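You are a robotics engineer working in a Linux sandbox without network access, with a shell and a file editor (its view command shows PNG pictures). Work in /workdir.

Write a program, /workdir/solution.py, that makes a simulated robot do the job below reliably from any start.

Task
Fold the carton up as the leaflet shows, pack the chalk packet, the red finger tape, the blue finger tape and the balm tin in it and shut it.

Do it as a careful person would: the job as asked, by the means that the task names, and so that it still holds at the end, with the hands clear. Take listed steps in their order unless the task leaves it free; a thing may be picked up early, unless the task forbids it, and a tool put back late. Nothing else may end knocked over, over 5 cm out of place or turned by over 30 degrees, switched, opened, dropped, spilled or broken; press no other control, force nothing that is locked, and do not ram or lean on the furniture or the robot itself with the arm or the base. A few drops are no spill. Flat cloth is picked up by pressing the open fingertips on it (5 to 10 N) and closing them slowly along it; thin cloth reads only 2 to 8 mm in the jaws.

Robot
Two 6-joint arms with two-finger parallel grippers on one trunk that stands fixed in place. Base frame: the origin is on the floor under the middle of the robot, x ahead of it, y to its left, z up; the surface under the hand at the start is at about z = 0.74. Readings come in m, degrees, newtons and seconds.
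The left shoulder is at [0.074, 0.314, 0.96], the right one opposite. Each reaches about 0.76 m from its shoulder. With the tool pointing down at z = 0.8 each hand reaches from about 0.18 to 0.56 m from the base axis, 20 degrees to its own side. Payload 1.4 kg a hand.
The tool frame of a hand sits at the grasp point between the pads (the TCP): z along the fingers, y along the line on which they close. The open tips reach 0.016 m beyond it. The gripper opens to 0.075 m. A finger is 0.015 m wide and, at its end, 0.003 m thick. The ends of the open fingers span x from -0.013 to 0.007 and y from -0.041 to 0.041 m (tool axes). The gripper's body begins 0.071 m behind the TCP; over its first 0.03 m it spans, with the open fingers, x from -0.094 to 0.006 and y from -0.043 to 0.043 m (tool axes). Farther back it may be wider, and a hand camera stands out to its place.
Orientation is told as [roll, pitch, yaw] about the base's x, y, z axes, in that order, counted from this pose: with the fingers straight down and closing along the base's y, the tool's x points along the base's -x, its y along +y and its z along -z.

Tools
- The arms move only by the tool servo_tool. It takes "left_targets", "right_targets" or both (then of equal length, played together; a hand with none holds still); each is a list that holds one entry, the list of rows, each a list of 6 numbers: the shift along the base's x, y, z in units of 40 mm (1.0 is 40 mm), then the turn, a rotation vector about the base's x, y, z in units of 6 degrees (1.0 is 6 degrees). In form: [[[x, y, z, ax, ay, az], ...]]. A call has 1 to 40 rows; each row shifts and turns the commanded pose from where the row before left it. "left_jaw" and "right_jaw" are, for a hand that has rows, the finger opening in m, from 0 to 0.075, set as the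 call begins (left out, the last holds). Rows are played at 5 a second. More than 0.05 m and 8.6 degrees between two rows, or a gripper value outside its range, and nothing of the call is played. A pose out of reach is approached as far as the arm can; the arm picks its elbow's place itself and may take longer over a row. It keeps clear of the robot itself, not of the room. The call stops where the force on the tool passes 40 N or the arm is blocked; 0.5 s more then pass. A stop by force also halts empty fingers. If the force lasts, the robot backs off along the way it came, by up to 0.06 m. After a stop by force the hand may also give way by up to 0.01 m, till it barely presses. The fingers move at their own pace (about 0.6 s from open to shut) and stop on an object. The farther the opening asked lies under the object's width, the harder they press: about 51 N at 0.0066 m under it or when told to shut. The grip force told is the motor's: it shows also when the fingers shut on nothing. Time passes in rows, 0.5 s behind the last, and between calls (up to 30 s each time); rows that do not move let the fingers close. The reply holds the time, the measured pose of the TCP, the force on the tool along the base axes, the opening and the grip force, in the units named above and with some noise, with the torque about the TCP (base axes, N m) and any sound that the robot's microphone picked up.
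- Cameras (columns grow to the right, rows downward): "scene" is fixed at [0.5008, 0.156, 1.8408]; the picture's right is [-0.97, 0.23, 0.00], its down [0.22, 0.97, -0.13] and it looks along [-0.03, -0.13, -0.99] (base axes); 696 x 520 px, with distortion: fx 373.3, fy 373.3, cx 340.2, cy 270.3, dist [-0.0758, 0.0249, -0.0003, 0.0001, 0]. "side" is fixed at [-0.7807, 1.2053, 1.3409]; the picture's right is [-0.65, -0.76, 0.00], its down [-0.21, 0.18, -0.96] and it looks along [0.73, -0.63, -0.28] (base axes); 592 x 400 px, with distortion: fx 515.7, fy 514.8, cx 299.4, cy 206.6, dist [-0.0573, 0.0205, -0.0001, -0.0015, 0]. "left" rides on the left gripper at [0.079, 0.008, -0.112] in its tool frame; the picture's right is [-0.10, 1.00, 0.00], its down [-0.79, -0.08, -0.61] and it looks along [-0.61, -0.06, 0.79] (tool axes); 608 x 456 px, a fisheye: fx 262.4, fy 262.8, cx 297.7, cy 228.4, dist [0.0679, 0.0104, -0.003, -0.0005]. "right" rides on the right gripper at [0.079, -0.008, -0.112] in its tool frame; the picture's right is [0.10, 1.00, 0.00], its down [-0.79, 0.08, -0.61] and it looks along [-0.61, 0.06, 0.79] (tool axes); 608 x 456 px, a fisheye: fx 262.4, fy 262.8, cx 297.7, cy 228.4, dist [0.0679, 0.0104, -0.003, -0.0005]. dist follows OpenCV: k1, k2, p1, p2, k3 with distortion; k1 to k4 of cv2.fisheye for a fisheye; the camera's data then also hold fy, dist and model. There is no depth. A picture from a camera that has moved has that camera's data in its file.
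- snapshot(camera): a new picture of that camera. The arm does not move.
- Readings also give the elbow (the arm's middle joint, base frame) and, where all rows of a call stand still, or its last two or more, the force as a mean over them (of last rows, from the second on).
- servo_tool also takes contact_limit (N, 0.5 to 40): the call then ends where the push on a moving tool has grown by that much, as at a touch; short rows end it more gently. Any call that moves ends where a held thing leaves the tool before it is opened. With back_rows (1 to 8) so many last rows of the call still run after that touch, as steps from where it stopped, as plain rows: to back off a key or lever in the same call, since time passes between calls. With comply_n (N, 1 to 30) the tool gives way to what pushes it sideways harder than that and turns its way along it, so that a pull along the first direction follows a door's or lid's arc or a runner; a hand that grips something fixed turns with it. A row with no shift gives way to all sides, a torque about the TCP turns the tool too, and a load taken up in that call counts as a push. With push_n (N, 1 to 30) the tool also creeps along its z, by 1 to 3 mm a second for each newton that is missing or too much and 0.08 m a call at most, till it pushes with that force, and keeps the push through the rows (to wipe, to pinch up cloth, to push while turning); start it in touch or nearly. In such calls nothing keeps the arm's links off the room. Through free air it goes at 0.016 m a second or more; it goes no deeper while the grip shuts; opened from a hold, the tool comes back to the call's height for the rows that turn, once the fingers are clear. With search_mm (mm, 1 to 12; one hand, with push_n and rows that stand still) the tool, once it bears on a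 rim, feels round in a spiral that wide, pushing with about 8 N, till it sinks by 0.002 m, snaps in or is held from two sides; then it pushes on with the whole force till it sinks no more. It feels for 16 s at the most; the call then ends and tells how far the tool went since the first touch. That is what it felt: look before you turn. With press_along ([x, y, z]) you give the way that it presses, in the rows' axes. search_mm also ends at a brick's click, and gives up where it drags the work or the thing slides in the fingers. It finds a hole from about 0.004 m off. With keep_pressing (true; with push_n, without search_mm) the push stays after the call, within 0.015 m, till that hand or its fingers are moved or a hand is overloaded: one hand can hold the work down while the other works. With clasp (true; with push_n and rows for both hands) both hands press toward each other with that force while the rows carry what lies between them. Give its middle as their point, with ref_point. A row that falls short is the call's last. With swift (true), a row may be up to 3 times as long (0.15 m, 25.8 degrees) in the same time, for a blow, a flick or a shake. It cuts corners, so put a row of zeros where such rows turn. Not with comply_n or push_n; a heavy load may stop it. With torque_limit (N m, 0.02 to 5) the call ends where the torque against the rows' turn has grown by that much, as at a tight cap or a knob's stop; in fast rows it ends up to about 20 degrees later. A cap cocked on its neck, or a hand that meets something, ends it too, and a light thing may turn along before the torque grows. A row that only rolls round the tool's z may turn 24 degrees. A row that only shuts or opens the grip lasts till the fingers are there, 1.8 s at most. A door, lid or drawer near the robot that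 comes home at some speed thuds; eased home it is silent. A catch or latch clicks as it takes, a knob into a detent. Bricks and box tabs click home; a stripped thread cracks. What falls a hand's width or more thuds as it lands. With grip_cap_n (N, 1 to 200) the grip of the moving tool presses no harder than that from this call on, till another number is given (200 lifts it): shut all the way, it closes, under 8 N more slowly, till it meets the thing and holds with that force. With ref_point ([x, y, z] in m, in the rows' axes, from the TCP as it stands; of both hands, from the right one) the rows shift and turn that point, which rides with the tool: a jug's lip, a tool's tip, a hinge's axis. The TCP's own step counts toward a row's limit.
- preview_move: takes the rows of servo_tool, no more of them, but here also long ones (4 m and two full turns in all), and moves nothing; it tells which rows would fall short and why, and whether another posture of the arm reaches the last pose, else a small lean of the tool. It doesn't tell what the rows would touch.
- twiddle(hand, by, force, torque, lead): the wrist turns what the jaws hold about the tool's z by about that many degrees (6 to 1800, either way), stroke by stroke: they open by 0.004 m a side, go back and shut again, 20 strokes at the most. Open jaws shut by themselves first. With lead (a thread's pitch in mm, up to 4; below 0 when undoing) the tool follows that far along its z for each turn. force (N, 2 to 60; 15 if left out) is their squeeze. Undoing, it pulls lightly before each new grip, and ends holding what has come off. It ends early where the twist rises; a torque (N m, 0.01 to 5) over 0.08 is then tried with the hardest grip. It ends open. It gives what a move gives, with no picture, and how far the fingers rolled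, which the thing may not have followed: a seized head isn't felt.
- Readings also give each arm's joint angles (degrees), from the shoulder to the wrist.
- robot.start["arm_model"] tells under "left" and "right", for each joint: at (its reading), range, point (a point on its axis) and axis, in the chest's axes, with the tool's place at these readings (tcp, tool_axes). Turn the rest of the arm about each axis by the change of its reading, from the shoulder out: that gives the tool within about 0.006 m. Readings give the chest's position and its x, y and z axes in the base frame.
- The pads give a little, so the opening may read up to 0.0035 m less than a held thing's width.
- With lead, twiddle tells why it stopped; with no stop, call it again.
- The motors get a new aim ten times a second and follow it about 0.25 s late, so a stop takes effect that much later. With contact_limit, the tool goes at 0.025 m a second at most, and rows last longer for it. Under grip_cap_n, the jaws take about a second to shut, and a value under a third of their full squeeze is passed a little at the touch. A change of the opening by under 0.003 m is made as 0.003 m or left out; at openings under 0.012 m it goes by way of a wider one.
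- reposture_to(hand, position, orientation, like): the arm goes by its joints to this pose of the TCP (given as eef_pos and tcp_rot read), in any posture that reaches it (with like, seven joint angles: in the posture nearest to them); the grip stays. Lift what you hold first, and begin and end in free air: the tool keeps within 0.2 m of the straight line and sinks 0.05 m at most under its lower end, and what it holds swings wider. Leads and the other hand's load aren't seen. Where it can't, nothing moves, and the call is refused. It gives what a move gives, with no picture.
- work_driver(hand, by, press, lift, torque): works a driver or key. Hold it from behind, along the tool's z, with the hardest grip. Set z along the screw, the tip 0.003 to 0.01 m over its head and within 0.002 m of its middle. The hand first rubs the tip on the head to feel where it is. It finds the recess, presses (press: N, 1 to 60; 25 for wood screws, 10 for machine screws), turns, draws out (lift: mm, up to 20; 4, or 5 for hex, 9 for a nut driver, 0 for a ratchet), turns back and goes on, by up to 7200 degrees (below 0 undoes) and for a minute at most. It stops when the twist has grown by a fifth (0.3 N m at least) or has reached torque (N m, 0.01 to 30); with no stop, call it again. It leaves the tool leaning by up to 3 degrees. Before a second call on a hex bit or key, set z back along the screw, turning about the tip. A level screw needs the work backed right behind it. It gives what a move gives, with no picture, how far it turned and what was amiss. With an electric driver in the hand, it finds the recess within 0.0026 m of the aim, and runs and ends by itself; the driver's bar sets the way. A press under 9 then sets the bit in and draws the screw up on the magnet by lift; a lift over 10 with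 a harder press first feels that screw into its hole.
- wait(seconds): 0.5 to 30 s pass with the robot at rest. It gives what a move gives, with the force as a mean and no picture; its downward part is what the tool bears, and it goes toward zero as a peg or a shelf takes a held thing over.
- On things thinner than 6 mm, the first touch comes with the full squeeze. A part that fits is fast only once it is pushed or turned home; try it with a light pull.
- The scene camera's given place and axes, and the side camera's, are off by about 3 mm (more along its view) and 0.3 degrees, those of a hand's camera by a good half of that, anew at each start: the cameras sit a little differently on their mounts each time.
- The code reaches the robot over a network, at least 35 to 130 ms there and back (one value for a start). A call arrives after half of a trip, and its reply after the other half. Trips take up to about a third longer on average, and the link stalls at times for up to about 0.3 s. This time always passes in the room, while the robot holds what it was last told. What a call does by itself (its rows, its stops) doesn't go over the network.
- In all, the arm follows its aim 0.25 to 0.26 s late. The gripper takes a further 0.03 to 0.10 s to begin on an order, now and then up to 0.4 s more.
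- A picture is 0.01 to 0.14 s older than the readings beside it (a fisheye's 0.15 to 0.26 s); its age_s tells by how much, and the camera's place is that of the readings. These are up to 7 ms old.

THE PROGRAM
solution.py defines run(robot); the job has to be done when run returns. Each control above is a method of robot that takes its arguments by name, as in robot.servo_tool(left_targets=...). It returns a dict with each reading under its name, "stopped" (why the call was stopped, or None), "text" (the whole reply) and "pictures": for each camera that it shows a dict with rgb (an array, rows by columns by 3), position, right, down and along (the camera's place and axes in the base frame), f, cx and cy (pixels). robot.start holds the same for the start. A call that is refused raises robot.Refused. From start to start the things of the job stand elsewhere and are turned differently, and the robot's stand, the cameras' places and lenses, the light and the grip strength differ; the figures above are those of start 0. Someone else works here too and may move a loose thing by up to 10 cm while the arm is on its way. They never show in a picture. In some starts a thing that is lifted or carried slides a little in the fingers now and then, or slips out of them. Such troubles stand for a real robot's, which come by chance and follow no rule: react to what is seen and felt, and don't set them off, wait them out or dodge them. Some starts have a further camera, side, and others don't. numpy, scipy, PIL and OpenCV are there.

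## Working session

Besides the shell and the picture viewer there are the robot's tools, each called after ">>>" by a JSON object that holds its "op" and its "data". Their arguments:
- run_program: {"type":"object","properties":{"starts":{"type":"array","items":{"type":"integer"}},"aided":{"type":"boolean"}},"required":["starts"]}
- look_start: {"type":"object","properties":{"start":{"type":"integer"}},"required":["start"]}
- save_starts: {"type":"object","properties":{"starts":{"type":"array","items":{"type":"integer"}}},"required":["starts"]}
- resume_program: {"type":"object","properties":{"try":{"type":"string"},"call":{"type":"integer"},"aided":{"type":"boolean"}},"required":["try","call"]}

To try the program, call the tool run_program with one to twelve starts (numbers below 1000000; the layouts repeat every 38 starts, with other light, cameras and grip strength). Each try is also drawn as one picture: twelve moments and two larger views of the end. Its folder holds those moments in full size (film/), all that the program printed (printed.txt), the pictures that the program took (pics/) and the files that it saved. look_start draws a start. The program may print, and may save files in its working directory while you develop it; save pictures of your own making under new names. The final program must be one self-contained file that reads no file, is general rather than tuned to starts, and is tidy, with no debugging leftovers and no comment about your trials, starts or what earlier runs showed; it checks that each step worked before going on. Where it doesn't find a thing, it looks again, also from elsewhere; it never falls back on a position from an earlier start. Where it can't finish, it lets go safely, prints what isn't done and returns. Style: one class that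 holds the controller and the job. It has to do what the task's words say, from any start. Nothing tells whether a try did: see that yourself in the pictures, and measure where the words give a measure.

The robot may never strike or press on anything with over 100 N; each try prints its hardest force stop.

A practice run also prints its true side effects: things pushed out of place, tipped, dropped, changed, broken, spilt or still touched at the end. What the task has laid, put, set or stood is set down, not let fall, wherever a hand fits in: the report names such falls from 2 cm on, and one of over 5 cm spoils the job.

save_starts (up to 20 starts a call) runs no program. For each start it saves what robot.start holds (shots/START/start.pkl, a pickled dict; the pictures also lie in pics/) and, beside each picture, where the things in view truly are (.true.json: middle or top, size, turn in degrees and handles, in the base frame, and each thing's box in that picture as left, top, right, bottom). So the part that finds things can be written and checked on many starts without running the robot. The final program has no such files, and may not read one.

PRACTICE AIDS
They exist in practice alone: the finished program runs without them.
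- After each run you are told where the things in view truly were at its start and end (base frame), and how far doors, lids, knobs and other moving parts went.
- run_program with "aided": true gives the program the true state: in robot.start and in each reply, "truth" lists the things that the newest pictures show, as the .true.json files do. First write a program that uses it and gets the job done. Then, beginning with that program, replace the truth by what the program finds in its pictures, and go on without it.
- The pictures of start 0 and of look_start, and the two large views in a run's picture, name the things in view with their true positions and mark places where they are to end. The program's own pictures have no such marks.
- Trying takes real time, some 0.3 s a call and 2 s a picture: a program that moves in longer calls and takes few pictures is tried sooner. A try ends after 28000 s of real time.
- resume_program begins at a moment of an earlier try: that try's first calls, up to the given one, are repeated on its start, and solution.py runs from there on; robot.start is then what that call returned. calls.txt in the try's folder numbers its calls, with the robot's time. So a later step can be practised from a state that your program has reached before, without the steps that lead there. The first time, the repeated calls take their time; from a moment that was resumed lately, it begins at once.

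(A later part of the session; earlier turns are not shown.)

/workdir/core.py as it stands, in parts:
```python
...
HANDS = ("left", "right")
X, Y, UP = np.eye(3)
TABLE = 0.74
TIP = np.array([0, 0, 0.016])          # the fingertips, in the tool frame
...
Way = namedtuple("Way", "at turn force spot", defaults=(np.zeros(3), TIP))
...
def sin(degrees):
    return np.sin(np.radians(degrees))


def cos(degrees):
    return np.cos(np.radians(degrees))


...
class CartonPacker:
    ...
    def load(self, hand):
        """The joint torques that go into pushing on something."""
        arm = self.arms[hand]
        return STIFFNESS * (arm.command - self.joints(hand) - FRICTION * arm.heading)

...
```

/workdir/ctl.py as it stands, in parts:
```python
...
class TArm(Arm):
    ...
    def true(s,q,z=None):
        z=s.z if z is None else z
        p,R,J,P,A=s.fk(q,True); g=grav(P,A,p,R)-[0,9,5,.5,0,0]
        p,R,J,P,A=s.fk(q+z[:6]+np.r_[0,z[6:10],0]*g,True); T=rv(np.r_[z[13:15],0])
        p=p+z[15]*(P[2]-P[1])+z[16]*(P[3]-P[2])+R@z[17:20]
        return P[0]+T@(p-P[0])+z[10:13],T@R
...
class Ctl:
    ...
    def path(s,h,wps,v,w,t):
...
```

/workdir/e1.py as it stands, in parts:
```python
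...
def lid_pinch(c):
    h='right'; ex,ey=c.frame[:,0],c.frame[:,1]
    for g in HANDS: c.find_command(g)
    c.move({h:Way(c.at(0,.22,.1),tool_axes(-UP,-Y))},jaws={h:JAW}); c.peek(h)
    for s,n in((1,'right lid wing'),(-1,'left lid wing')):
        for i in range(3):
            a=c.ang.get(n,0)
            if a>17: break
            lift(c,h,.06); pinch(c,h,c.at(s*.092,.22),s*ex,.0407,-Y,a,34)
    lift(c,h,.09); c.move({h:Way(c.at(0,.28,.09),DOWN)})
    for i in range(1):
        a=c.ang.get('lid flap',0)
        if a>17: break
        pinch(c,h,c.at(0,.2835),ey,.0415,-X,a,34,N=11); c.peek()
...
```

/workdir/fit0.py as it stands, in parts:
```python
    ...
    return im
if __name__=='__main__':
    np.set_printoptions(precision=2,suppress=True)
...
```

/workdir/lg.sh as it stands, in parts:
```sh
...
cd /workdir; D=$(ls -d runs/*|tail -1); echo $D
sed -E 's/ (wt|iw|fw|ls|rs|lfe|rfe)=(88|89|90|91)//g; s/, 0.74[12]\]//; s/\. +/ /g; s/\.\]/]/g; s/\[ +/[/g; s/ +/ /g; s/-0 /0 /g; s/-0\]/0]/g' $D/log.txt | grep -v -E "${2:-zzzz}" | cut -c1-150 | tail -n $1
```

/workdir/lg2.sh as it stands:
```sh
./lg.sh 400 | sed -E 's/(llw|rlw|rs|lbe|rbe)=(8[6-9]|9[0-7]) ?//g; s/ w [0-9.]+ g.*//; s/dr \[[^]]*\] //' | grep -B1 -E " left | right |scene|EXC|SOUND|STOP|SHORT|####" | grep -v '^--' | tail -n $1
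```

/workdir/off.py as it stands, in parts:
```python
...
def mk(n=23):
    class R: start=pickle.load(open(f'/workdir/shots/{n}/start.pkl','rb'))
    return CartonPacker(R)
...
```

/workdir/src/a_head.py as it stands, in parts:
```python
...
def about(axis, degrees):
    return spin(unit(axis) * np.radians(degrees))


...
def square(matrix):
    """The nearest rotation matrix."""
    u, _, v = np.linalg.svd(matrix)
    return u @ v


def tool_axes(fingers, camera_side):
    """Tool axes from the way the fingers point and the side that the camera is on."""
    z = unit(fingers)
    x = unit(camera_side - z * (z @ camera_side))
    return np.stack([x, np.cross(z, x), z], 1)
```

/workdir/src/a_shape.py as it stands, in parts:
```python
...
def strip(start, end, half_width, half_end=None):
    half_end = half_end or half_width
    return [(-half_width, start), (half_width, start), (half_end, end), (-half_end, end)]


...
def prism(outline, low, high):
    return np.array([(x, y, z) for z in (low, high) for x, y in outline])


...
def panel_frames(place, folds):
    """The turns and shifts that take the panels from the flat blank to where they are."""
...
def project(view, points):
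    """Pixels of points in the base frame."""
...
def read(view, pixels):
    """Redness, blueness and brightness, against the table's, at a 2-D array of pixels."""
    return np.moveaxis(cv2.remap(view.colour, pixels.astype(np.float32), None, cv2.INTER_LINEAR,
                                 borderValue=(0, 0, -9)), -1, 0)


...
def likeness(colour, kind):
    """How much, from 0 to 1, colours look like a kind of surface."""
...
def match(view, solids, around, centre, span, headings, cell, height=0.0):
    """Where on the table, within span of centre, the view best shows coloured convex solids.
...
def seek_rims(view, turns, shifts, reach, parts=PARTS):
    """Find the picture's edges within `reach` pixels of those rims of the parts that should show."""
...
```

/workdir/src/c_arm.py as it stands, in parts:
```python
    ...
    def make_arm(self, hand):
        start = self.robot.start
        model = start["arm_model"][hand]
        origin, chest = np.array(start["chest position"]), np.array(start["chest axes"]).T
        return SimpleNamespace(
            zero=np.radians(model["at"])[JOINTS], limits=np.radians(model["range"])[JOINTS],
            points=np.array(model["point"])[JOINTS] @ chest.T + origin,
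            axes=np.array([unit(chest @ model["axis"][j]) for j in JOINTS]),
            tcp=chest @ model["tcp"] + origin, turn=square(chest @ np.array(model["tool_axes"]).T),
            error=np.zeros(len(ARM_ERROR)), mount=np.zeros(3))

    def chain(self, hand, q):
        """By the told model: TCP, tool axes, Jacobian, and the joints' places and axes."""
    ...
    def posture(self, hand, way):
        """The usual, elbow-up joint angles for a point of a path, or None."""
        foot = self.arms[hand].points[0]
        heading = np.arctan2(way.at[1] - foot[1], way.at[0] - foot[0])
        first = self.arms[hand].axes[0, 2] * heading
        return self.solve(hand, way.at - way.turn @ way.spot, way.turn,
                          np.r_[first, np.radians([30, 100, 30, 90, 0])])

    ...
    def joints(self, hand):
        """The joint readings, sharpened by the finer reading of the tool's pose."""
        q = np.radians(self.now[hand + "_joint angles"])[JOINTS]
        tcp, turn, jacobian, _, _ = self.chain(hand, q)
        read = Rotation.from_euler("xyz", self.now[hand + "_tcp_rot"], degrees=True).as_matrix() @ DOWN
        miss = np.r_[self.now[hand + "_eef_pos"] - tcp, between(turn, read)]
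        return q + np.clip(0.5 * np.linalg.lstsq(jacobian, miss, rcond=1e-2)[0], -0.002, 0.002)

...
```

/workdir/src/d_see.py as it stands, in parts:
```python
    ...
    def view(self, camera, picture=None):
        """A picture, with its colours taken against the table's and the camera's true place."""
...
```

View /workdir/m1.png

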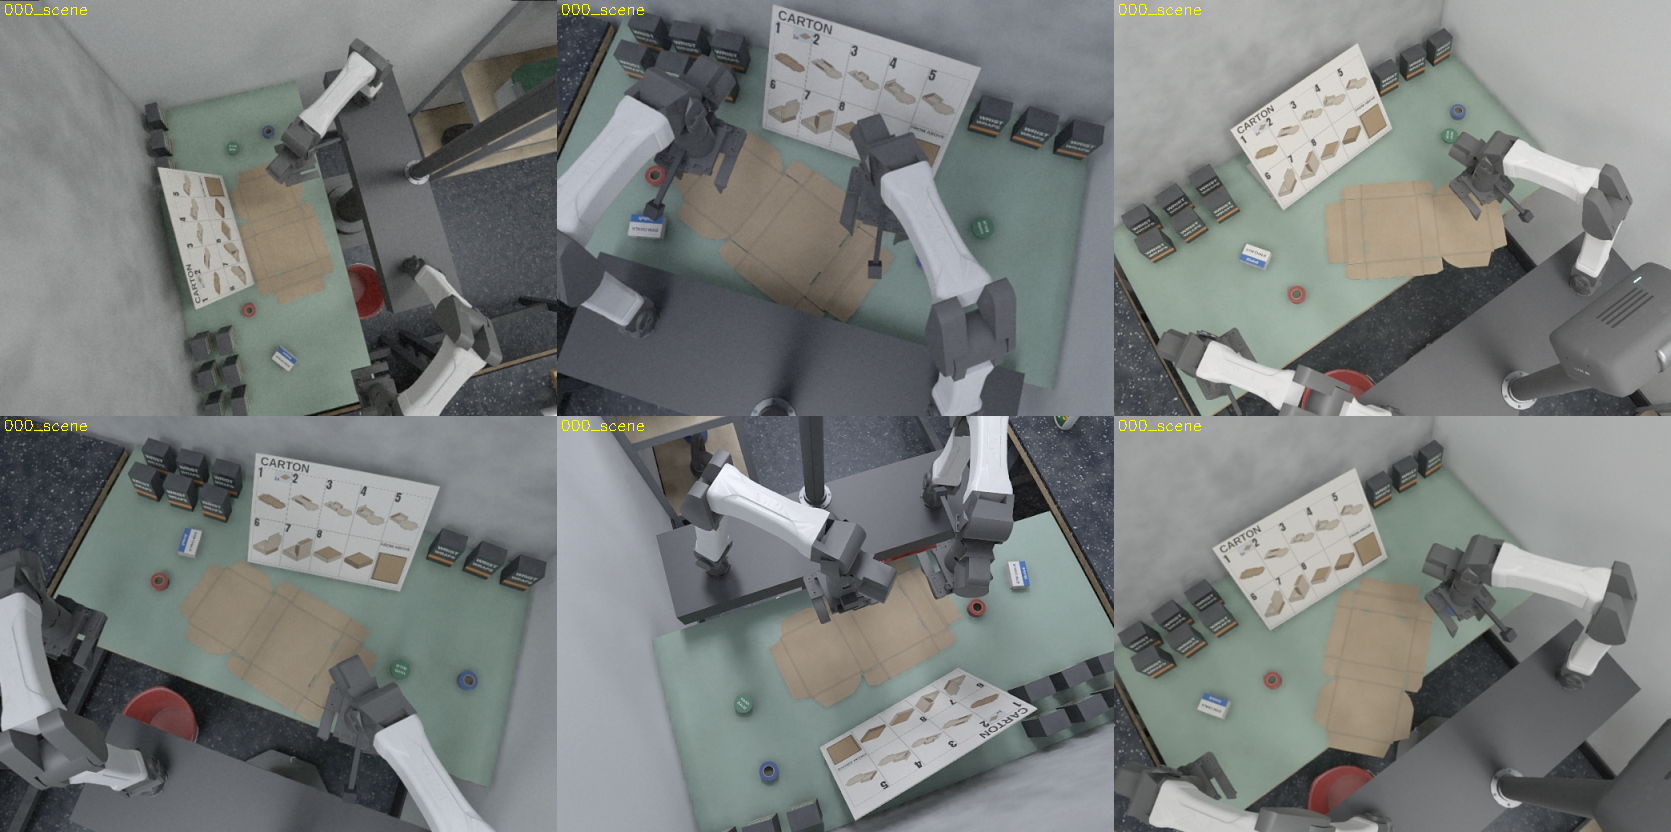

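```bash
cd /workdir && cat > build.py <<'EOF'
# python3 build.py [experiment file]  -> solution.py (with dev tail when an experiment is given)
import sys,glob
s=''
for f in sorted(glob.glob('/workdir/src/*.py')):
    t=open(f).read().strip('\n')
    s+=('' if not s else '\n\n' if t.startswith('    ') else '\n\n\n')+t
s+='\n'
open('/workdir/core.py','w').write(s)
if len(sys.argv)>1: s+='\n\n'+open('/workdir/devtail.py').read()+'\n'+open(sys.argv[1]).read()
open('/workdir/solution.py','w').write(s)
compile(s,'solution.py','exec')
EOF
python3 build.py && cat > t1.py <<'EOF'
from off import *
import json,time
FLAT=[("card",prism(p.outline,0,CARD)) for p in PANELS.values()]
wrap=lambda a:(a+180)%360-180
for n in range(38):
    c=mk(n); T=json.load(open(f'shots/{n}/pics/000_scene.true.json'))['things']; t=[t for t in T if t['name']=='carton'][0]
    v=c.view('scene',c.robot.start['pictures']['scene']); t0=time.time()
    s,p=match(v,FLAT,'table',np.array([.42,.05]),.25,np.arange(0,360,4),.008); t1=time.time()
    p2,f,seen=c.fit(v,p,dict.fromkeys(PARTS,0),np.array([0,0,.02,5,0]),(6,3,2)); t2=time.time()
    e=lambda p:np.r_[(p[:2]-t['centre'][:2])*1e3,wrap(p[2]-t['yaw'])].round(1)
    print(n,round(s,2),e(p),e(p2),round(seen.agree.sum()/seen.weight.sum(),2),round(t1-t0,2),round(t2-t1,2))
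EOF
python3 t1.py
```

```text
0 0.78 [-3. -5. -2.] [-1.1 -6.9 -0.1] 0.46 0.24 0.03
1 0.85 [-5. -4. -2.] [-4.2 -0.2 -0.1] 0.69 0.23 0.05
2 0.79 [ 8.  0. -1.] [ 3.8 -6.2  0.5] 0.5 0.22 0.02
3 0.92 [-1.  1.  1.] [-0.2 -1.5 -0. ] 0.65 0.22 0.03
4 0.7 [-4. -8.  1.] [-5.6 -4.3 -0.6] 0.35 0.22 0.03
5 0.82 [8. 4. 3.] [4.9 2.  0.4] 0.45 0.24 0.05
6 0.8 [11. -1. -1.] [ 8.6 -0.9 -0.6] 0.57 0.24 0.03
7 0.86 [-1.  0.  1.] [1.8 1.7 0.3] 0.64 0.24 0.03
8 0.91 [ 1. -2.  0.] [-0.4  0.3 -0.1] 0.67 0.22 0.02
9 0.57 [16. -3.  5.] [ 0.8 -1.4  0. ] 0.52 0.23 0.05
10 0.79 [5. 0. 1.] [ 6.2  0.  -0.3] 0.56 0.22 0.02
11 0.73 [8. 0. 3.] [8.4 1.2 0.2] 0.49 0.22 0.03
12 0.76 [ 1. -4.  0.] [ 3.6 -6.3  0. ] 0.64 0.23 0.03
13 0.7 [-1. -6.  0.] [-2.2 -2.  -0.2] 0.43 0.23 0.03
14 0.68 [-1.  0.  2.] [-0.1  4.6  0.4] 0.48 0.23 0.03
15 0.73 [-4.  3.  0.] [-3.4  1.8 -0.2] 0.57 0.22 0.02
16 0.85 [-2.  4.  2.] [-2.1  0.1 -0.4] 0.62 0.23 0.02
17 0.91 [16.  5. -2.] [10.3  3.9  0. ] 0.7 0.23 0.05
18 0.78 [1. 3. 0.] [-5.5  5.2 -0.2] 0.64 0.23 0.03
19 0.64 [10.  4.  0.] [ 5.1 -1.4 -0.1] 0.53 0.22 0.02
20 0.85 [ 5. -9.  0.] [ 5.1 -6.9 -0.2] 0.62 0.22 0.02
21 0.64 [ 5. -1.  2.] [2.4 1.5 0.1] 0.45 0.22 0.02
22 0.74 [-2.  4.  0.] [-3.  -0.3 -0.3] 0.45 0.23 0.03
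23 0.7 [ 0.  8. -2.] [-5.8  8.1 -0.3] 0.49 0.22 0.04
24 0.67 [ -1. -10.  -1.] [ -3.8 -15.9   0.2] 0.38 0.22 0.02
25 0.76 [ 6.  4. -1.] [ 3.1  5.5 -0.3] 0.62 0.22 0.02
26 0.73 [1. 4. 1.] [-4.6  5.3 -0.2] 0.37 0.22 0.02
27 0.59 [2. 5. 0.] [-3.7  3.7  0.2] 0.48 0.22 0.03
28 0.67 [4. 4. 2.] [ 0.1 -0.3  0.1] 0.56 0.22 0.02
29 0.9 [-2.  0. -1.] [-5.4 -2.9 -0.2] 0.65 0.22 0.03
30 0.71 [ 4. -1.  2.] [ 3.3 -0.6  0.7] 0.55 0.22 0.02
31 0.52 [ 9.  8. -3.] [-0.7  2.3 -0.4] 0.25 0.22 0.02
32 0.68 [ 3. 10.  0.] [2.6 7.4 0.2] 0.41 0.22 0.02
33 0.88 [-14.  -1.   2.] [-10.8   1.6   0.7] 0.57 0.22 0.03
34 0.84 [  6. -11.   1.] [ 7.3 -9.3  0.5] 0.52 0.22 0.02
35 0.72 [-3.  4.  0.] [0.2 2.6 0. ] 0.51 0.22 0.02
36 0.76 [ 4. -5.  1.] [-0.3 -3.  -0.2] 0.45 0.22 0.03
37 0.71 [2. 7. 0.] [2.1 4.3 0. ] 0.44 0.22 0.02
```

```bash
cd /workdir && cat > t1.py <<'EOF'
from off import *
import json,time
def disc(r): return [(r*cos(a),r*sin(a)) for a in range(0,360,20)]
ITEMS={
 'red':[('red',prism(disc(.024),0,.02)),('ground',prism(disc(.0135),.02,.02))],
 'blue':[('blue',prism(disc(.024),0,.02)),('ground',prism(disc(.0135),.02,.02))],
 'tin':[('green',prism(disc(.025),0,.02))],
 'chalk':[('white',prism(strip(-.025,.025,.0375),0,.024)),('blue',prism(strip(.008,.025,.0375),.024,.024))]}
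wrap=lambda a:(a+180)%360-180
for n in range(38):
    c=mk(n); T=json.load(open(f'shots/{n}/pics/000_scene.true.json'))['things']
    tr={}
    for t in T:
        if t['name']=='finger tape': tr['red' if t['centre'][1]>0 else 'blue']=t
        if t['name']=='balm tin': tr['tin']=t
        if t['name']=='chalk packet': tr['chalk']=t
    v=c.view('scene',c.robot.start['pictures']['scene']); t0=time.time(); out=''
    for k,S in ITEMS.items():
        s,p=match(v,S,'ground',np.array([.52,.05]),np.array([.36,.62]),np.arange(0,360,12) if k=='chalk' else [0],.003,.02)
        out+=f' | {k} {s:.2f} '+(str(np.r_[(p[:2]-tr[k]['centre'][:2])*1e3,[wrap(p[2]-tr[k]['yaw'])] if k=='chalk' else []].round().astype(int)) if k in tr else 'HID')
    print(n,out,round(time.time()-t0,2))
EOF
python3 t1.py
```

```text
0  | red 0.77 [-2 -6] | blue 0.75 [ 2 -8] | tin 0.79 [ 3 -9] | chalk 0.89 [  -4   -5 -177] 0.17
1  | red 0.40 [12 27] | blue 0.77 [-3  1] | tin 0.83 [-2  3] | chalk 0.77 [  -4   -2 -180] 0.18
2  | red 0.82 [ 2 -9] | blue 0.80 [ 3 -7] | tin 0.85 [ 4 -4] | chalk 0.90 [   4   -6 -175] 0.16
3  | red 0.83 [-3 -3] | blue 0.80 [ 2 -1] | tin 0.82 [1 0] | chalk 0.92 [  -2   -2 -178] 0.16
4  | red 0.69 [-3  0] | blue 0.48 [-70 656] | tin 0.81 [-1 -5] | chalk 0.75 [ -4   0 174] 0.17
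5  | red 0.77 [9 5] | blue 0.78 [5 1] | tin 0.85 [5 1] | chalk 0.88 [   9    2 -175] 0.16
6  | red 0.41 [11 -2] | blue 0.79 [ 7 -1] | tin 0.83 [8 0] | chalk 0.30 [ 191 -586 -180] 0.18
7  | red 0.80 [2 0] | blue 0.80 [-1  2] | tin 0.76 [1 3] | chalk 0.91 [   2    1 -178] 0.16
8  | red 0.82 [1 0] | blue 0.81 [0 1] | tin 0.85 [1 2] | chalk 0.89 [  3   3 178] 0.16
9  | red 0.83 [-2 -3] | blue 0.77 [ 5 -1] | tin 0.82 [4 2] | chalk 0.89 [ -1   0 176] 0.16
10  | red 0.53 [8 1] | blue 0.79 [6 1] | tin 0.84 [7 0] | chalk 0.51 [   9    2 -176] 0.19
11  | red 0.78 [9 2] | blue 0.76 [6 3] | tin 0.77 [13  2] | chalk 0.86 [   9    2 -179] 0.17
12  | red 0.68 [ 3 -8] | blue 0.77 [ 3 -6] | tin 0.83 [ 4 -2] | chalk 0.89 [  1  -7 176] 0.17
13  | red 0.78 [-3 -4] | blue 0.78 [-2 -2] | tin 0.84 [-1 -1] | chalk 0.70 [ -1  -2 175] 0.19
14  | red 0.32 [ -79 -160] | blue 0.78 [0 7] | tin 0.84 [-1  6] | chalk 0.42 [   3   -1 -178] 0.17
15  | red 0.77 [-5  1] | blue 0.77 [-2  3] | tin 0.83 [0 5] | chalk 0.91 [  -5    1 -178] 0.17
16  | red 0.79 [-3 -2] | blue 0.77 [-3  1] | tin 0.83 [0 2] | chalk 0.93 [  -3    0 -179] 0.16
17  | red 0.40 [-11 -27] | blue 0.80 [10  5] | tin 0.83 [11  8] | chalk 0.41 [  -5    3 -100] 0.16
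18  | red 0.72 [-6  2] | blue 0.58 [-7 12] | tin 0.44 [21 -5] | chalk 0.75 [ -7   8 176] 0.2
19  | red 0.75 [ 6 -4] | blue 0.76 [ 6 -3] | tin 0.86 [ 6 -1] | chalk 0.82 [   6   -1 -174] 0.16
20  | red 0.79 [ 6 -9] | blue 0.78 [ 3 -4] | tin 0.84 [ 5 -5] | chalk 0.88 [   4   -6 -175] 0.16
21  | red 0.79 [4 1] | blue 0.78 [1 2] | tin 0.80 [1 3] | chalk 0.89 [  4   1 179] 0.16
22  | red 0.82 [-5  1] | blue 0.76 [-2  0] | tin 0.86 [-1 -1] | chalk 0.90 [  -5    0 -174] 0.17
23  | red 0.82 [-5  9] | blue 0.80 [-4  9] | tin 0.82 [-5  8] | chalk 0.75 [ -7   8 179] 0.16
24  | red 0.80 [ -6 -11] | blue 0.79 [ -1 -16] | tin 0.79 [ -2 -15] | chalk 0.65 [   0   -9 -176] 0.16
25  | red 0.75 [5 5] | blue 0.82 [3 6] | tin 0.79 [3 9] | chalk 0.90 [   2    7 -177] 0.18
26  | red 0.57 [-2  5] | blue 0.79 [-5  4] | tin 0.86 [-4  5] | chalk 0.88 [  -5    4 -173] 0.16
27  | red 0.81 [-2  2] | blue 0.81 [-5  5] | tin 0.85 [-1  7] | chalk 0.89 [ -4   3 176] 0.18
28  | red 0.78 [ 2 -1] | blue 0.79 [0 0] | tin 0.84 [1 4] | chalk 0.49 [ 16  -4 178] 0.18
29  | red 0.81 [-7 -3] | blue 0.80 [-7 -4] | tin 0.85 [-7 -2] | chalk 0.91 [  -6    0 -177] 0.16
30  | red 0.44 [ 1 -2] | blue 0.78 [ 6 -2] | tin 0.84 [9 3] | chalk 0.82 [  3  -2 178] 0.18
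31  | red 0.83 [ 2 -1] | blue 0.80 [-4  6] | tin 0.86 [2 4] | chalk 0.90 [ -1  -2 175] 0.16
32  | red 0.78 [3 7] | blue 0.71 [3 7] | tin 0.88 [2 7] | chalk 0.73 [   6    7 -179] 0.16
33  | red 0.82 [-12   2] | blue 0.80 [-9  2] | tin 0.85 [-10   5] | chalk 0.92 [ -11    1 -180] 0.16
34  | red 0.78 [ 5 -7] | blue 0.77 [  8 -10] | tin 0.84 [11 -9] | chalk 0.85 [   6   -6 -175] 0.16
35  | red 0.79 [2 2] | blue 0.79 [-3  3] | tin 0.86 [-1  1] | chalk 0.89 [   1   -1 -178] 0.16
36  | red 0.78 [ 1 -3] | blue 0.53 [205 698] | tin 0.00 [ -2 492] | chalk 0.88 [  -2   -2 -179] 0.17
37  | red 0.80 [2 3] | blue 0.77 [-2  8] | tin 0.50 [13 -2] | chalk 0.91 [   3    3 -180] 0.16
```

```bash
cd /workdir
cat > tr.py <<'EOF'
from off import *
import glob,time
wrap=lambda a:(a+180)%360-180
def name(n): return n[7:].replace('lid flap','flap').replace('lid wing','wing')
def hview(c,d,mount):
    h=d['c']; v=c.view('scene',d['pic']); 
    if h!='scene':
        tcp,R=d['pose'][h]; v.eye=tcp+R@mount[h][0]; v.axes=R@mount[h][1]
    return v
def mounts(c):
    m={}
    for h in HANDS:
        p=c.robot.start['pictures'][h]; tcp,R=c.chain(h,c.joints(h))[:2]
        m[h]=(R.T@(p['position']-tcp),R.T@square(np.array([p[k] for k in('right','down','along')]).T))
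    return m
def load(run):
    D=glob.glob(f'runs/{run:03d}_*')[0]; sts=sorted(glob.glob(D+'/st_*.pkl'),key=lambda f:__import__('os').path.getmtime(f))
    folds=dict.fromkeys(PARTS,0.); place=None
    if sts:
        s=pickle.load(open(sts[0],'rb')); folds.update({name('carton '+k):v for k,v in s['ang'].items()})
    for f in sorted(glob.glob(D+'/p[0-9]*.pkl')):
        d=pickle.load(open(f,'rb')); vis=[]; tilt=0; has=False
        for t in d['truth']:
            if 'now' in t: folds[name(t['name'])]=t['now']; vis.append(name(t['name']))
            if t['name']=='carton': place=np.r_[t['centre'][:2],t['yaw']]; tilt=t['tilt']; has=True
        if has and tilt<1 and 'pose' in d: yield f,d,place,dict(folds),vis
def draw(v,rgb,place,folds,seen=None,sc=1):
    im=np.ascontiguousarray(np.clip(255*(rgb[...,::-1]/255.)**.75,0,255).astype(np.uint8)); im=cv2.resize(im,None,fx=sc,fy=sc,interpolation=cv2.INTER_CUBIC)
    s=seek_rims(v,*panel_frames(place,folds),2)
    if s:
        for p,f,cl in zip(s.pixels,s.found,s.clear): cv2.circle(im,tuple(((p+.5)*sc).astype(int)),1,(0,255,0) if f>.5 else (0,0,255) if cl>.5 else (255,0,0),-1)
    return im
if __name__=='__main__':
    c=mk(23); M=mounts(c); rng=np.random.default_rng(0); R=[]
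    for run in map(int,sys.argv[1:]):
        for f,d,place,folds,vis in load(run):
            if d['c']=='scene': continue
            v=hview(c,d,M); p0=place+rng.normal(size=3)*[.003,.003,1]; f0={k:a+rng.normal()*4*(abs(a)>2) for k,a in folds.items()}
            t0=time.time(); p,g,seen=c.fit(v,p0,f0,np.array([.001,.2,.01,3,6]),(14,8,4,2))
            if seen is None: continue
            ag=np.bincount(seen.owner,seen.agree,len(PARTS))
            print(f[5:8],f[-11:-4],np.r_[(p-place)[:2]*1e3,wrap(p[2]-place[2])].round(1),int(seen.agree.sum()),round(seen.agree.sum()/(seen.weight@np.maximum(seen.clear,seen.found)),2),' '.join(f"{''.join(w[0] for w in k.split())}{folds[k]:.0f}:{g[k]-folds[k]:+.0f}" for k,a in zip(PARTS,ag) if a>8 and abs(folds[k])>2))
EOF
python3 tr.py 40 | head -70
```

```text
040 p0108le [ 1.9 -0.1 -0.2] 220 0.77 rs74:+0 ls74:-1
040 p0115le [ 4.7 -1.3 -0.1] 140 0.91 rs144:-1 rfe-18:+2 ls74:+0
040 p0117le [ 4.5 -2.8  0. ] 147 0.83 rs153:-1 rfe-54:+1 rbe-54:+4 ls74:-0
040 p0120le [ 2.  -0.7 -0.4] 208 0.61 rs91:-1 rfe-27:-2 rbe-27:+1 ls74:+3
040 p0127le [ 6.5 -3.8 -0.2] 74 0.83 rfe-27:-3 ls142:+1 lfe-14:+2
040 p0129le [ 5.8 -4.6 -0.2] 75 0.81 rfe-27:-0 ls146:+4 lfe-27:-1
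040 p0132le [3.5 3.8 0.7] 163 0.6 rs91:+0 rfe-27:-4 rbe-27:-4 ls87:+3 lbe-12:+5
040 p0137le [ 5.3 -4.8 -0.3] 81 0.81 rfe-27:+1 ls148:+0 lfe-30:+1
040 p0139le [ 6.9 -4.3 -0.6] 74 0.66 rfe-27:-3 ls150:-4 lfe-43:-0
040 p0142le [1.8 1.1 0.1] 194 0.7 rs91:+2 rfe-27:-2 rbe-27:-1 ls90:-0 lfe-23:+1 lbe-21:+0
040 p0153ri [-1.6  0.8  0.3] 240 0.77 rs91:+2 rbe-27:-0 ls90:+1 lbe-21:-0
040 p0162ri [-1.9  1.5  0.5] 181 0.73 rs91:+1 ls90:+0 lbe-21:-2
040 p0165ri [-4.1  3.1 -0. ] 147 0.72 rfe-27:-2 rbe101:-2 ls90:-1
040 p0168ri [ 0.1  0.2 -0.2] 226 0.77 rs91:+1 rfe-27:-0 rbe50:-1 ls90:-0 lbe-21:-1
040 p0176ri [-1.6 -1.1 -0.8] 187 0.81 rs92:+1 rfe-27:+1 rbe60:+0 ls90:+2 lfe-23:-2 lbe-21:-2
040 p0181ri [-3.1  0.9 -0. ] 182 0.79 rs94:+2 ls90:+1 lfe-23:-1 lbe-21:-3
040 p0184ri [-2.3  0.9  0.1] 193 0.7 rs86:+1 rfe-27:+2 rbe79:-0 ls90:+1 lfe-23:-1 lbe-21:-2
040 p0193ri [ 0.2  3.8 -0.6] 139 0.76 rs86:-2 rbe79:-1 ls90:-0
040 p0196ri [-1.7  1.7  0.6] 175 0.77 rs86:+1 rbe79:-1 ls83:+2 lbe100:-2
040 p0199ri [-0.3  1.8  0.3] 226 0.85 rs86:-1 rbe79:-0 ls82:-2 lbe50:+0
040 p0207ri [-5.1  3.   1.3] 197 0.82 rs86:-1 rbe79:-1 ls83:+1 lfe-23:+0 lbe111:-0
040 p0212ri [-3.5  1.7  0.4] 153 0.76 rs86:+2 rfe-27:-2 rbe79:-2 ls88:-0
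040 p0215ri [-1.3  1.6  0. ] 156 0.7 rfe-27:-2 rbe79:-1 ls83:+1 lbe88:+5
040 p0228le [ 0.2 -1.8 -0.2] 180 0.64 rs86:+3 rfe-27:-0 ls83:+1 lfe-23:-1
040 p0237le [ 1.4 -1.  -0.1] 174 0.59 rs86:+1 rbe79:-3 ls83:+1 lfe-23:-5
040 p0243le [3.1 0.8 0.3] 226 0.68 rs84:+0 rfe46:-2 rbe79:-4 ls83:+2 lfe-23:-1 lbe88:-5
040 p0251le [ 2.9 -1.8  0.7] 174 0.7 rs92:+0 rfe108:+0 rbe79:+4 ls83:-0 lbe88:-1
040 p0256le [ 1.3 -3.2  0.1] 132 0.61 rs88:+2 ls83:+2 lbe88:-8
040 p0259le [ 1.2 -2.   0.1] 202 0.67 rs83:+2 rfe88:-3 ls83:-1 lbe87:+1
040 p0268le [ 1.6 -3.6  0.2] 112 0.57 rfe88:-2 lbe87:-3
040 p0274le [ 1.9 -0.5  0.1] 219 0.66 rs83:+1 rfe88:-0 rbe79:+1 ls82:-0 lfe48:+0 lbe87:-4
040 p0282le [ 0.6 -2.2 -0.5] 200 0.67 rfe88:-1 ls86:+1 lfe112:-1 lbe87:-5
040 p0287le [ 1.2 -4.  -0.4] 136 0.64 rs83:-1 rfe88:-2 rbe79:-0 lbe87:-0
040 p0290le [ 3.3 -3.3 -0.3] 145 0.54 rfe88:-2 rbe79:+1 ls84:+3 lfe91:+0
040 p0295le [0.1 1.2 0.9] 253 0.63 rs83:+1 rfe88:+1 rbe79:-1 ls84:+2 lbe87:+1
040 p0314le [ 1.1 -1.1  0.5] 188 0.64 iw8:+3 rs83:-0 rfe88:+1 ls84:-1 lbe87:-5
040 p0333le [ 1.4 -0.2  0.5] 201 0.68 iw13:+1 rs83:+0 rfe88:+1 ls84:+2 lbe87:-2
040 p0342le [2.3 0.6 1. ] 171 0.75 iw13:+1 rs83:-1 rfe88:-0 ls84:+2
040 p0349le [-2.  -5.  -0.4] 173 0.67 iw15:-5 rs83:+1 rfe88:-5 rbe79:-3 lfe91:-2
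040 p0352le [-1.3 -2.6 -0. ] 230 0.71 iw28:-1 rs83:+1 rfe88:-1 rbe79:-1 ls84:+1 lfe91:-2
040 p0355le [0.  0.8 0. ] 160 0.73 fw59:+6 iw24:-8 rs83:-0 rbe79:-4 ls84:+2
040 p0358le [-0.3 -1.3  0.1] 232 0.83 fw91:-0 iw25:+1 rs83:+1 rbe79:+0 ls84:+4
040 p0361le [-0.4 -0.2  0.2] 220 0.74 iw16:-2 rs83:+1 rfe88:-1 rbe79:-0 ls84:+2 lfe91:-2
040 p0368le [-1.3 -2.9  0.2] 176 0.76 fw82:-1 iw20:-8 rs83:+1 rbe79:-1
040 p0371le [ 0.6 -4.   0. ] 200 0.77 fw92:-5 iw34:+4 rs83:+1 rbe79:-1
040 p0374le [ 0.4 -3.   0.1] 229 0.84 fw92:-1 wt51:-0 iw40:+2 rs83:+1 rbe79:-1 ls84:+2
040 p0377le [ 2.7 -0.5  0.2] 168 0.85 fw88:-1 wt56:-0 iw89:-0 rs86:-1 rbe79:-2 ls86:+3
040 p0380le [ 3.1 -2.1  0.1] 146 0.63 fw88:+1 wt52:-1 iw94:+1 rs86:-1 rbe79:-2
040 p0384le [ 2.1 -3.5 -0.2] 156 0.79 fw91:-1 wt58:-2 rs88:-1 rbe79:-1
040 p0386le [ 2.2  0.3 -0.1] 167 0.63 fw87:+3 iw101:+0 rs88:-2 rfe89:-3 rbe79:-4
040 p0389le [-0.   0.7  0.3] 183 0.68 wt30:-3 iw66:+1 rs88:+0 rbe79:-2 ls88:-1
```

```bash
cd /workdir && cat > t1.py <<'EOF'
from off import *
import json,time
wrap=lambda a:(a+180)%360-180
ims=[]
for n in range(38):
    c=mk(n); T=json.load(open(f'shots/{n}/pics/000_scene.true.json'))['things']
    for k in('left','right','side'):
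        try: T+=json.load(open(f'shots/{n}/pics/000_{k}.true.json'))['things']
        except: pass
    tr={}
    for t in T:
        if t['name']=='finger tape': tr['red' if t['centre'][1]>0 else 'blue']=t
        if t['name']=='balm tin': tr['tin']=t
        if t['name']=='chalk packet': tr['chalk']=t
        if t['name']=='carton': ca=t
    v=c.view('scene',c.robot.start['pictures']['scene'])
    xs,ys=np.arange(.1,1.0,.005),np.arange(-.7,.85,.005)
    g=np.stack(np.meshgrid(xs,ys,TABLE,indexing='ij'),-1)[:,:,0]; col=read(v,project(v,g)); tb=likeness(col,'table')>.5
    tb=cv2.morphologyEx(tb.astype(np.uint8),cv2.MORPH_OPEN,np.ones((3,3)))>0
    edge=xs[np.argmax(tb.sum(1)>15)]; wall=ys[np.argmax(tb.sum(0)>15)]
    wh=cv2.morphologyEx((likeness(col,'white')>.5).astype(np.uint8),cv2.MORPH_OPEN,np.ones((2,2)))>0; wh[xs<edge+.3]=False
    foot=[xs[np.argmax(wh[:,abs(ys-y)<.02].sum(1)>3)] for y in(-.15,0,.2)]
    o=''
    for k in('red','chalk','blue','tin'):
        if k not in tr: o+=f' {k[0]} ---';continue
        p=np.array(tr[k]['centre'][:2]); d=p-[.06,.3*np.sign(p[1])]; r=np.linalg.norm(d)
        o+=f" {k[0]} {p[0]:.2f},{p[1]:.2f}"+(f"[{r:.2f}" +(f" {abs((tr[k]['yaw']-np.degrees(np.arctan2(d[1],d[0]))+90)%180-90):.0f}" if k=='chalk' else '')+']' if r>.51 else '')
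    print(n,f"e{edge:.2f} w{wall:.2f} f",*[f'{f:.2f}' for f in foot],f"C {ca['centre'][0]:.2f},{ca['centre'][1]:.2f},{ca['yaw']%360:.0f}",o)
EOF
python3 t1.py
```

```text
0 e0.25 w-0.50 f 0.63 0.61 0.60 C 0.45,0.14,186  r 0.63,0.33[0.57] c 0.55,0.52[0.53 75] b 0.41,-0.30 t 0.55,-0.27
1 e0.20 w-0.54 f 0.62 0.62 0.61 C 0.38,0.12,186  r 0.60,0.36[0.54] c 0.36,0.43 b 0.31,-0.38 t 0.49,-0.29
2 e0.12 w-0.55 f 0.67 0.67 0.67 C 0.51,0.02,181  r 0.42,0.31 c 0.56,0.35 b 0.58,-0.36[0.52] t 0.40,-0.42
3 e0.30 w-0.49 f 0.10 0.67 0.67 C 0.51,0.03,191  r 0.40,0.26 c 0.58,0.35[0.52 20] b 0.61,-0.37[0.55] t 0.42,-0.33
4 e0.15 w-0.55 f 0.45 0.55 0.56 C 0.32,0.06,339  r 0.37,0.43 c 0.25,0.40 b 0.35,-0.22 t 0.45,-0.32
5 e0.31 w-0.54 f 0.72 0.72 0.73 C 0.45,0.09,153  r 0.40,0.39 c 0.54,0.34 b 0.76,-0.29[0.70] t 0.60,-0.27[0.54]
6 e0.21 w-0.49 f 0.83 0.61 0.61 C 0.35,0.11,165  r 0.47,0.48 c 0.46,0.36 b 0.65,-0.21[0.60] t 0.46,-0.36
7 e0.25 w-0.49 f 0.74 0.65 0.65 C 0.45,0.08,163  r 0.57,0.42[0.53] c 0.34,0.41 b 0.52,-0.38 t 0.41,-0.33
8 e0.30 w-0.59 f 0.71 0.72 0.73 C 0.52,0.08,184  r 0.52,0.32 c 0.65,0.35[0.59 15] b 0.66,-0.33[0.60] t 0.46,-0.30
9 e0.12 w-0.54 f 0.55 0.55 0.54 C 0.29,0.02,159  r 0.47,0.43 c 0.52,0.28 b 0.30,-0.35 t 0.60,-0.27[0.54]
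10 e0.21 w-0.55 f 0.71 0.61 0.51 C 0.38,0.03,155  r 0.43,0.38 c 0.30,0.44 b 0.51,-0.34 t 0.44,-0.44
11 e0.36 w-0.54 f 0.78 0.77 0.75 C 0.50,-0.01,149  r 0.49,0.31 c 0.65,0.35[0.59 30] b 0.69,-0.41[0.64] t 0.64,-0.33[0.58]
12 e0.31 w-0.60 f 0.73 0.73 0.75 C 0.47,-0.07,180  r 0.45,0.28 c 0.64,0.33[0.58 71] b 0.55,-0.46[0.51] t 0.69,-0.34[0.63]
13 e0.30 w-0.60 f 0.69 0.71 0.61 C 0.46,0.01,152  r 0.59,0.42[0.54] c 0.63,0.25[0.57 46] b 0.53,-0.35 t 0.45,-0.46
14 e0.30 w-0.44 f 0.88 0.69 0.69 C 0.47,0.16,162  r 0.36,0.48 c 0.55,0.44[0.51 78] b 0.45,-0.23 t 0.60,-0.22[0.55]
15 e0.30 w-0.59 f 0.72 0.70 0.79 C 0.49,0.03,152  r 0.46,0.28 c 0.67,0.24[0.61 52] b 0.63,-0.51[0.61] t 0.50,-0.41
16 e0.25 w-0.54 f 0.67 0.67 0.66 C 0.42,0.06,158  r 0.54,0.37 c 0.64,0.39[0.58 74] b 0.65,-0.30[0.59] t 0.51,-0.27
17 e0.21 w-0.49 f 0.84 0.62 0.62 C 0.36,0.12,194  r 0.43,0.36 c 0.51,0.48 b 0.65,-0.28[0.59] t 0.56,-0.41[0.51]
18 e0.25 w-0.49 f 0.66 0.66 0.67 C 0.41,0.15,184  r 0.37,0.42 c 0.52,0.54[0.52 36] b 0.67,-0.25[0.61] t 0.56,-0.21[0.51]
19 e0.35 w-0.50 f 0.86 0.76 0.77 C 0.52,0.13,148  r 0.45,0.37 c 0.74,0.41[0.68 87] b 0.50,-0.23 t 0.74,-0.26[0.68]
20 e0.31 w-0.45 f 0.93 0.71 0.69 C 0.47,0.11,348  r 0.52,0.52 c 0.65,0.48[0.62 10] b 0.54,-0.33 t 0.50,-0.15
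21 e0.11 w-0.54 f 0.61 0.61 0.60 C 0.35,-0.01,150  r 0.41,0.24 c 0.57,0.33[0.51 9] b 0.43,-0.45 t 0.49,-0.33
22 e0.25 w-0.55 f 0.64 0.64 0.64 C 0.45,-0.02,168  r 0.58,0.29[0.53] c 0.38,0.36 b 0.60,-0.28[0.54] t 0.67,-0.38[0.61]
23 e0.19 w-0.48 f 0.82 0.62 0.61 C 0.35,0.06,186  r 0.36,0.42 c 0.32,0.35 b 0.62,-0.34[0.56] t 0.53,-0.23
24 e0.20 w-0.51 f 0.61 0.60 0.59 C 0.33,0.10,181  r 0.49,0.45 c 0.38,0.35 b 0.41,-0.40 t 0.43,-0.29
25 e0.12 w-0.54 f 0.58 0.55 0.52 C 0.31,0.09,189  r 0.36,0.33 c 0.31,0.48 b 0.58,-0.34[0.52] t 0.40,-0.35
26 e0.25 w-0.49 f 0.78 0.68 0.68 C 0.42,0.13,143  r 0.50,0.46 c 0.63,0.39[0.58 68] b 0.56,-0.31 t 0.59,-0.09[0.57]
27 e0.12 w-0.54 f 0.68 0.62 0.61 C 0.35,0.05,156  r 0.38,0.37 c 0.52,0.31 b 0.63,-0.27[0.57] t 0.41,-0.43
28 e0.25 w-0.54 f 0.67 0.55 0.67 C 0.47,0.08,162  r 0.36,0.30 c 0.64,0.38[0.58 18] b 0.55,-0.26 t 0.50,-0.33
29 e0.29 w-0.55 f 0.76 0.69 0.70 C 0.50,0.09,185  r 0.45,0.30 c 0.54,0.47[0.51 47] b 0.46,-0.30 t 0.67,-0.35[0.61]
30 e0.25 w-0.54 f 0.67 0.55 0.66 C 0.43,0.12,202  r 0.34,0.39 c 0.58,0.32[0.52 84] b 0.41,-0.25 t 0.47,-0.36
31 e0.31 w-0.54 f 0.72 0.71 0.70 C 0.46,0.07,147  r 0.39,0.34 c 0.55,0.34 b 0.72,-0.41[0.67] t 0.48,-0.34
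32 e0.30 w-0.54 f 0.72 0.71 0.70 C 0.44,0.08,192  r 0.44,0.47 c 0.65,0.32[0.59 87] b 0.49,-0.35 t 0.71,-0.29[0.65]
33 e0.29 w-0.54 f 0.66 0.68 0.70 C 0.50,0.02,154  r 0.45,0.41 c 0.62,0.36[0.56 90] b 0.38,-0.40 t 0.56,-0.37
34 e0.36 w-0.56 f 0.77 0.78 0.79 C 0.50,0.02,163  r 0.44,0.28 c 0.56,0.42[0.52 43] b 0.53,-0.41 t 0.61,-0.36[0.55]
35 e0.20 w-0.49 f 0.82 0.50 0.60 C 0.44,0.13,180  r 0.36,0.50 c 0.46,0.40 b 0.58,-0.36[0.52] t 0.63,-0.21[0.58]
36 e0.30 w-0.55 f 0.67 0.68 0.68 C 0.46,0.01,43  r 0.54,0.32 c 0.58,0.49[0.55 15] b 0.41,-0.23 t 0.52,-0.44
37 e0.36 w-0.59 f 0.75 0.76 0.98 C 0.51,0.05,148  r 0.61,0.30[0.55] c 0.72,0.28[0.66 10] b 0.66,-0.41[0.61] t 0.42,-0.34
```

```bash
cd /workdir && sed -E 's/ (wt|iw|fw|ls|rs|lfe|rfe)=(88|89|90|91)//g; s/, 0.74[12]\]//; s/\. +/ /g; s/\.\]/]/g; s/\[ +/[/g; s/ +/ /g; s/-0 /0 /g; s/-0\]/0]/g' runs/068*/log.txt | sed -E 's/ w [0-9.]+ g.*//; s/dr \[[^]]*\] //' | cut -c1-130 | tail -n 75; tail -3 runs/068*/calls.txt | cut -c1-200; ls -la --time-style=full-iso runs/062*/calls.txt runs/062*/st_* | cut -c30-
```

```text
755 #### stage shutV
757 r [383 -246 851] err [-4 0.6 -3.1] F [0 0 1]
759 r [383 -187 851] err [-3.8 -0.9 -2.9] F [0 0 0]
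761 r [385 -138 892] err [-1.6 4 2.6] F [0 0 1]
763 r [388 -98 910] err [0.5 2.4 1.9] F [0 0 0]
765 r [389 -69 916] err [1.5 1.9 1.9] F [0 0 0]
767 r [388 -41 913] err [0.9 -0.7 -1.9] F [0 0 0]
768 left l=6 lf=56 llw=97 rlw=90 bw=88 lbe=90 rbe=94 ([0.387, 0.032, 0.743], 180.0, 1)
770 r [388 -11 903] err [1.1 -0.2 -1 ] F [0 0 0]
771 left l=9 bw=90 llw=97 rlw=90 lf=56 lbe=90 rbe=94 ([0.387, 0.033, 0.754], 180.0, 9)
773 r [386 9 885] err [-1.4 -1.5 2.1] F [0 1 -1]
774 left l=23 bw=91 lbe=90 rbe=94 llw=97 rlw=90 lf=56 ([0.387, 0.034, 0.758], 179.0, 12)
776 r [387 8 856] err [0.3 -0.1 3.1] F [0 1 -2]
777 left l=40 bw=90 lbe=91 rbe=94 llw=97 rlw=90 lf=56 ([0.387, 0.032, 0.749], 179.0, 5)
779 r [386 2 836] err [-0.6 0.4 2.9] F [0 1 -3]
780 left l=49 bw=90 lbe=91 rbe=94 lf=56 llw=97 rlw=90 ([0.386, 0.032, 179.0, 0)
782 r [386 9 827] err [-0.6 4.4 2.5] F [0 1 -2]
783 left l=58 bw=90 lf=56 lbe=91 rbe=94 llw=97 rlw=90 ([0.386, 0.032, 179.0, 0)
785 r [386 11 822] err [-0.9 3.8 2.7] F [0 0 -3]
786 left l=63 bw=90 lf=56 lbe=91 rbe=94 llw=97 rlw=90 ([0.386, 0.032, 179.0, 0)
788 l [382 148 804] err [-5 0.9 -4.2] F [0 0 0]
789 left l=64 bw=90 lf=56 lbe=91 rbe=94 llw=97 rlw=90 ([0.386, 0.032, 179.0, 0)
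791 l [389 131 805] err [1.6 0.7 -2.5] F [0 0 0]
792 left lf=56 l=64 bw=90 lbe=91 rbe=94 llw=97 rlw=90 ([0.386, 0.032, 179.0, 0)
794 l [388 122 800] err [0.6 0.2 -2.3] F [0 0 1]
795 left lf=57 l=64 bw=90 lbe=90 rbe=94 llw=97 rlw=90 ([0.386, 0.032, 179.0, 0)
797 l [388 119 794] err [1.4 5.3 -3.1] F [0 -1 0]
799 l [389 118 793] err [1.7 4.5 -3.7] F [0 -1 1]
801 l [389 118 793] err [1.6 4.3 -4.2] F [0 -2 1]
803 l [389 118 793] err [1.5 4.3 -4.4] F [0 -2 1]
804 left lf=68 l=64 bw=90 lbe=90 rbe=94 llw=97 rlw=90 ([0.386, 0.032, 179.0, 0)
806 l [388 112 788] err [0.9 3.7 -6.5] F [-1 -2 3]
808 l [390 108 790] err [3.4 0.2 -5.4] F [0 -2 3]
809 left lf=85 l=64 bw=90 lbe=90 rbe=94 llw=97 rlw=90 ([0.387, 0.031, 179.0, 0)
811 l [391 104 790] err [4.3 1.5 -5 ] F [-1 -3 2]
812 left lf=93 l=64 bw=90 lbe=90 rbe=94 llw=97 rlw=90 ([0.387, 0.031, 179.0, 0)
812 P 3.1044090030711295
814 r [387 12 822] err [-0.1 1.6 8.3] F [1 2 -3]
816 r [388 12 822] err [0.6 1.9 8.5] F [1 2 -5]
818 r [388 12 822] err [0.9 2.1 8.6] F [1 3 -6]
820 r [388 13 822] err [1.2 2.5 8.7] F [1 3 -8]
821 left lf=94 l=64 bw=90 lbe=90 rbe=94 llw=97 rlw=90 ([0.387, 0.031, 179.0, 0)
823 r [389 14 818] err [1.7 1.9 10.4] F [1 3 -10]
825 r [389 9 790] err [1.8 -2.6 -17.6] F [-1 0 -5]
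826 left bw=88 lf=85 l=95 lbe=90 rbe=90 llw=97 rlw=90 ([0.385, 0.028, 180.0, 0)
828 r [388 9 789] err [0.9 -3.8 -14.4] F [-1 -1 -3]
829 left bw=88 lf=85 l=95 lbe=90 rbe=90 llw=97 rlw=90 ([0.385, 0.028, 180.0, 0)
831 l [381 143 797] err [-5.9 0.8 -3.1] F [0 0 1]
832 left bw=88 l=95 lf=85 lbe=90 rbe=90 llw=97 rlw=90 ([0.385, 0.028, 180.0, 0)
834 r [389 12 838] err [1.9 -1.3 -5.9] F [0 -1 3]
835 left lf=85 bw=88 l=95 lbe=90 rbe=90 llw=97 rlw=90 rs=92 ([0.387, 0.033, -179.0, 0)
837 l [388 174 817] err [1 1.7 -3.2] F [0 0 0]
839 r [388 69 854] err [0.5 1.6 1 ] F [0 0 0]
841 r [385 67 811] err [-1.7 -0.3 -1.9] F [0 -1 1]
842 left l=95 lf=85 llw=97 rlw=90 rs=92 bw=88 lbe=90 ([0.387, 0.033, -179.0, 0)
844 r [382 62 787] err [-5 -5.3 -6 ] F [0 1 -4]
845 left l=92 lf=87 rlw=90 rs=92 llw=97 bw=90 rbe=90 ([0.387, 0.033, -179.0, 0)
847 r [383 64 790] err [-3.5 -2.7 -3.2] F [0 2 -13]
848 left l=92 lf=88 rlw=90 rs=92 llw=97 bw=90 rbe=90 ([0.387, 0.033, -179.0, 0)
850 left l=92 lf=88 rlw=90 rs=92 llw=97 bw=90 rbe=90 ([0.387, 0.033, -179.0, 0)
850 #### stage off
852 r [387 68 812] err [0.1 1.1 -1.3] F [0 0 1]
853 left l=95 lf=85 llw=97 rlw=90 rs=92 bw=88 lbe=89 ([0.387, 0.033, -179.0, 0)
855 r [392 -168 941] err [1.5 -0.8 1.5] F [0 0 -1]
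856 left lf=85 l=95 llw=97 rs=92 rlw=90 bw=88 lbe=89 ([0.387, 0.033, -179.0, 0)
857 scene lf=85 l=95 llw=97 rs=92 rlw=90 bw=88 lbe=89 ([0.387, 0.033, -179.0, 0)
857 #### stage rest
859 left lf=85 l=95 llw=97 rs=92 rlw=90 bw=88 lbe=89 ([0.387, 0.033, -179.0, 0)
860 right lf=85 l=95 llw=97 rs=92 rlw=90 bw=88 ([0.387, 0.033, -179.0, 0)
860 #### stage end
858 1044.1 s wait
859 1044.2 s snapshot
860 1044.2 s snapshot
3 1970-01-01 00:00:00.000000000 +0000 runs/062_start23/calls.txt
3 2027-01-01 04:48:08.357717547 +0000 runs/062_start23/st_back_off.pkl
8 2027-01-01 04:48:48.485353102 +0000 runs/062_start23/st_shut.pkl
```

```bash
cd /workdir && cat > t1.py <<'EOF'
from off import *
c=mk(19)
def slant(camera,lean=0,way=np.zeros(3),tilt=0): return about(np.cross(UP,camera),lean)@tool_axes(way*sin(tilt)-UP*cos(tilt),camera)
b=c.arms['left'].points[0]; print(b, np.degrees(c.arms['left'].limits).round().tolist())
for lean in(0,10,15,25,35,45,50,55):
    o=[]
    for phi in(0,30,60,90):
        for z in(.006,.08):
            best=0
            for r in np.arange(.45,.8,.005):
                w=Way(np.r_[b[0]+r,b[1],TABLE+z],slant(about(UP,phi)@-X,lean)); q=c.posture('left',w)
                if q is None or q[2]<np.radians(45): break
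                best=r
            o.append(best)
    print(lean,np.round(o,3), 'cam z',(slant(-X,lean)@(np.array([.1,0,-.12])-TIP))[2].round(3))
EOF
python3 t1.py
```

```text
[0.06  0.3   0.919] [[-148.0, 173.0], [-88.0, 118.0], [2.0, 175.0], [-88.0, 88.0], [2.0, 178.0], [-118.0, 118.0]]
0 [0.47  0.455 0.475 0.46  0.49  0.48  0.51  0.5  ] cam z 0.136
10 [0.515 0.5   0.515 0.5   0.515 0.5   0.515 0.5  ] cam z 0.117
15 [0.535 0.525 0.535 0.52  0.525 0.51  0.51  0.5  ] cam z 0.105
25 [0.58  0.57  0.57  0.56  0.545 0.535 0.51  0.495] cam z 0.081
35 [0.625 0.615 0.61  0.6   0.565 0.555 0.5   0.49 ] cam z 0.054
45 [0.665 0.66  0.645 0.64  0.58  0.575 0.49  0.48 ] cam z 0.025
50 [0.685 0.68  0.66  0.655 0.59  0.585 0.485 0.475] cam z 0.011
55 [0.7   0.7   0.675 0.67  0.595 0.59  0.    0.   ] cam z -0.004
```

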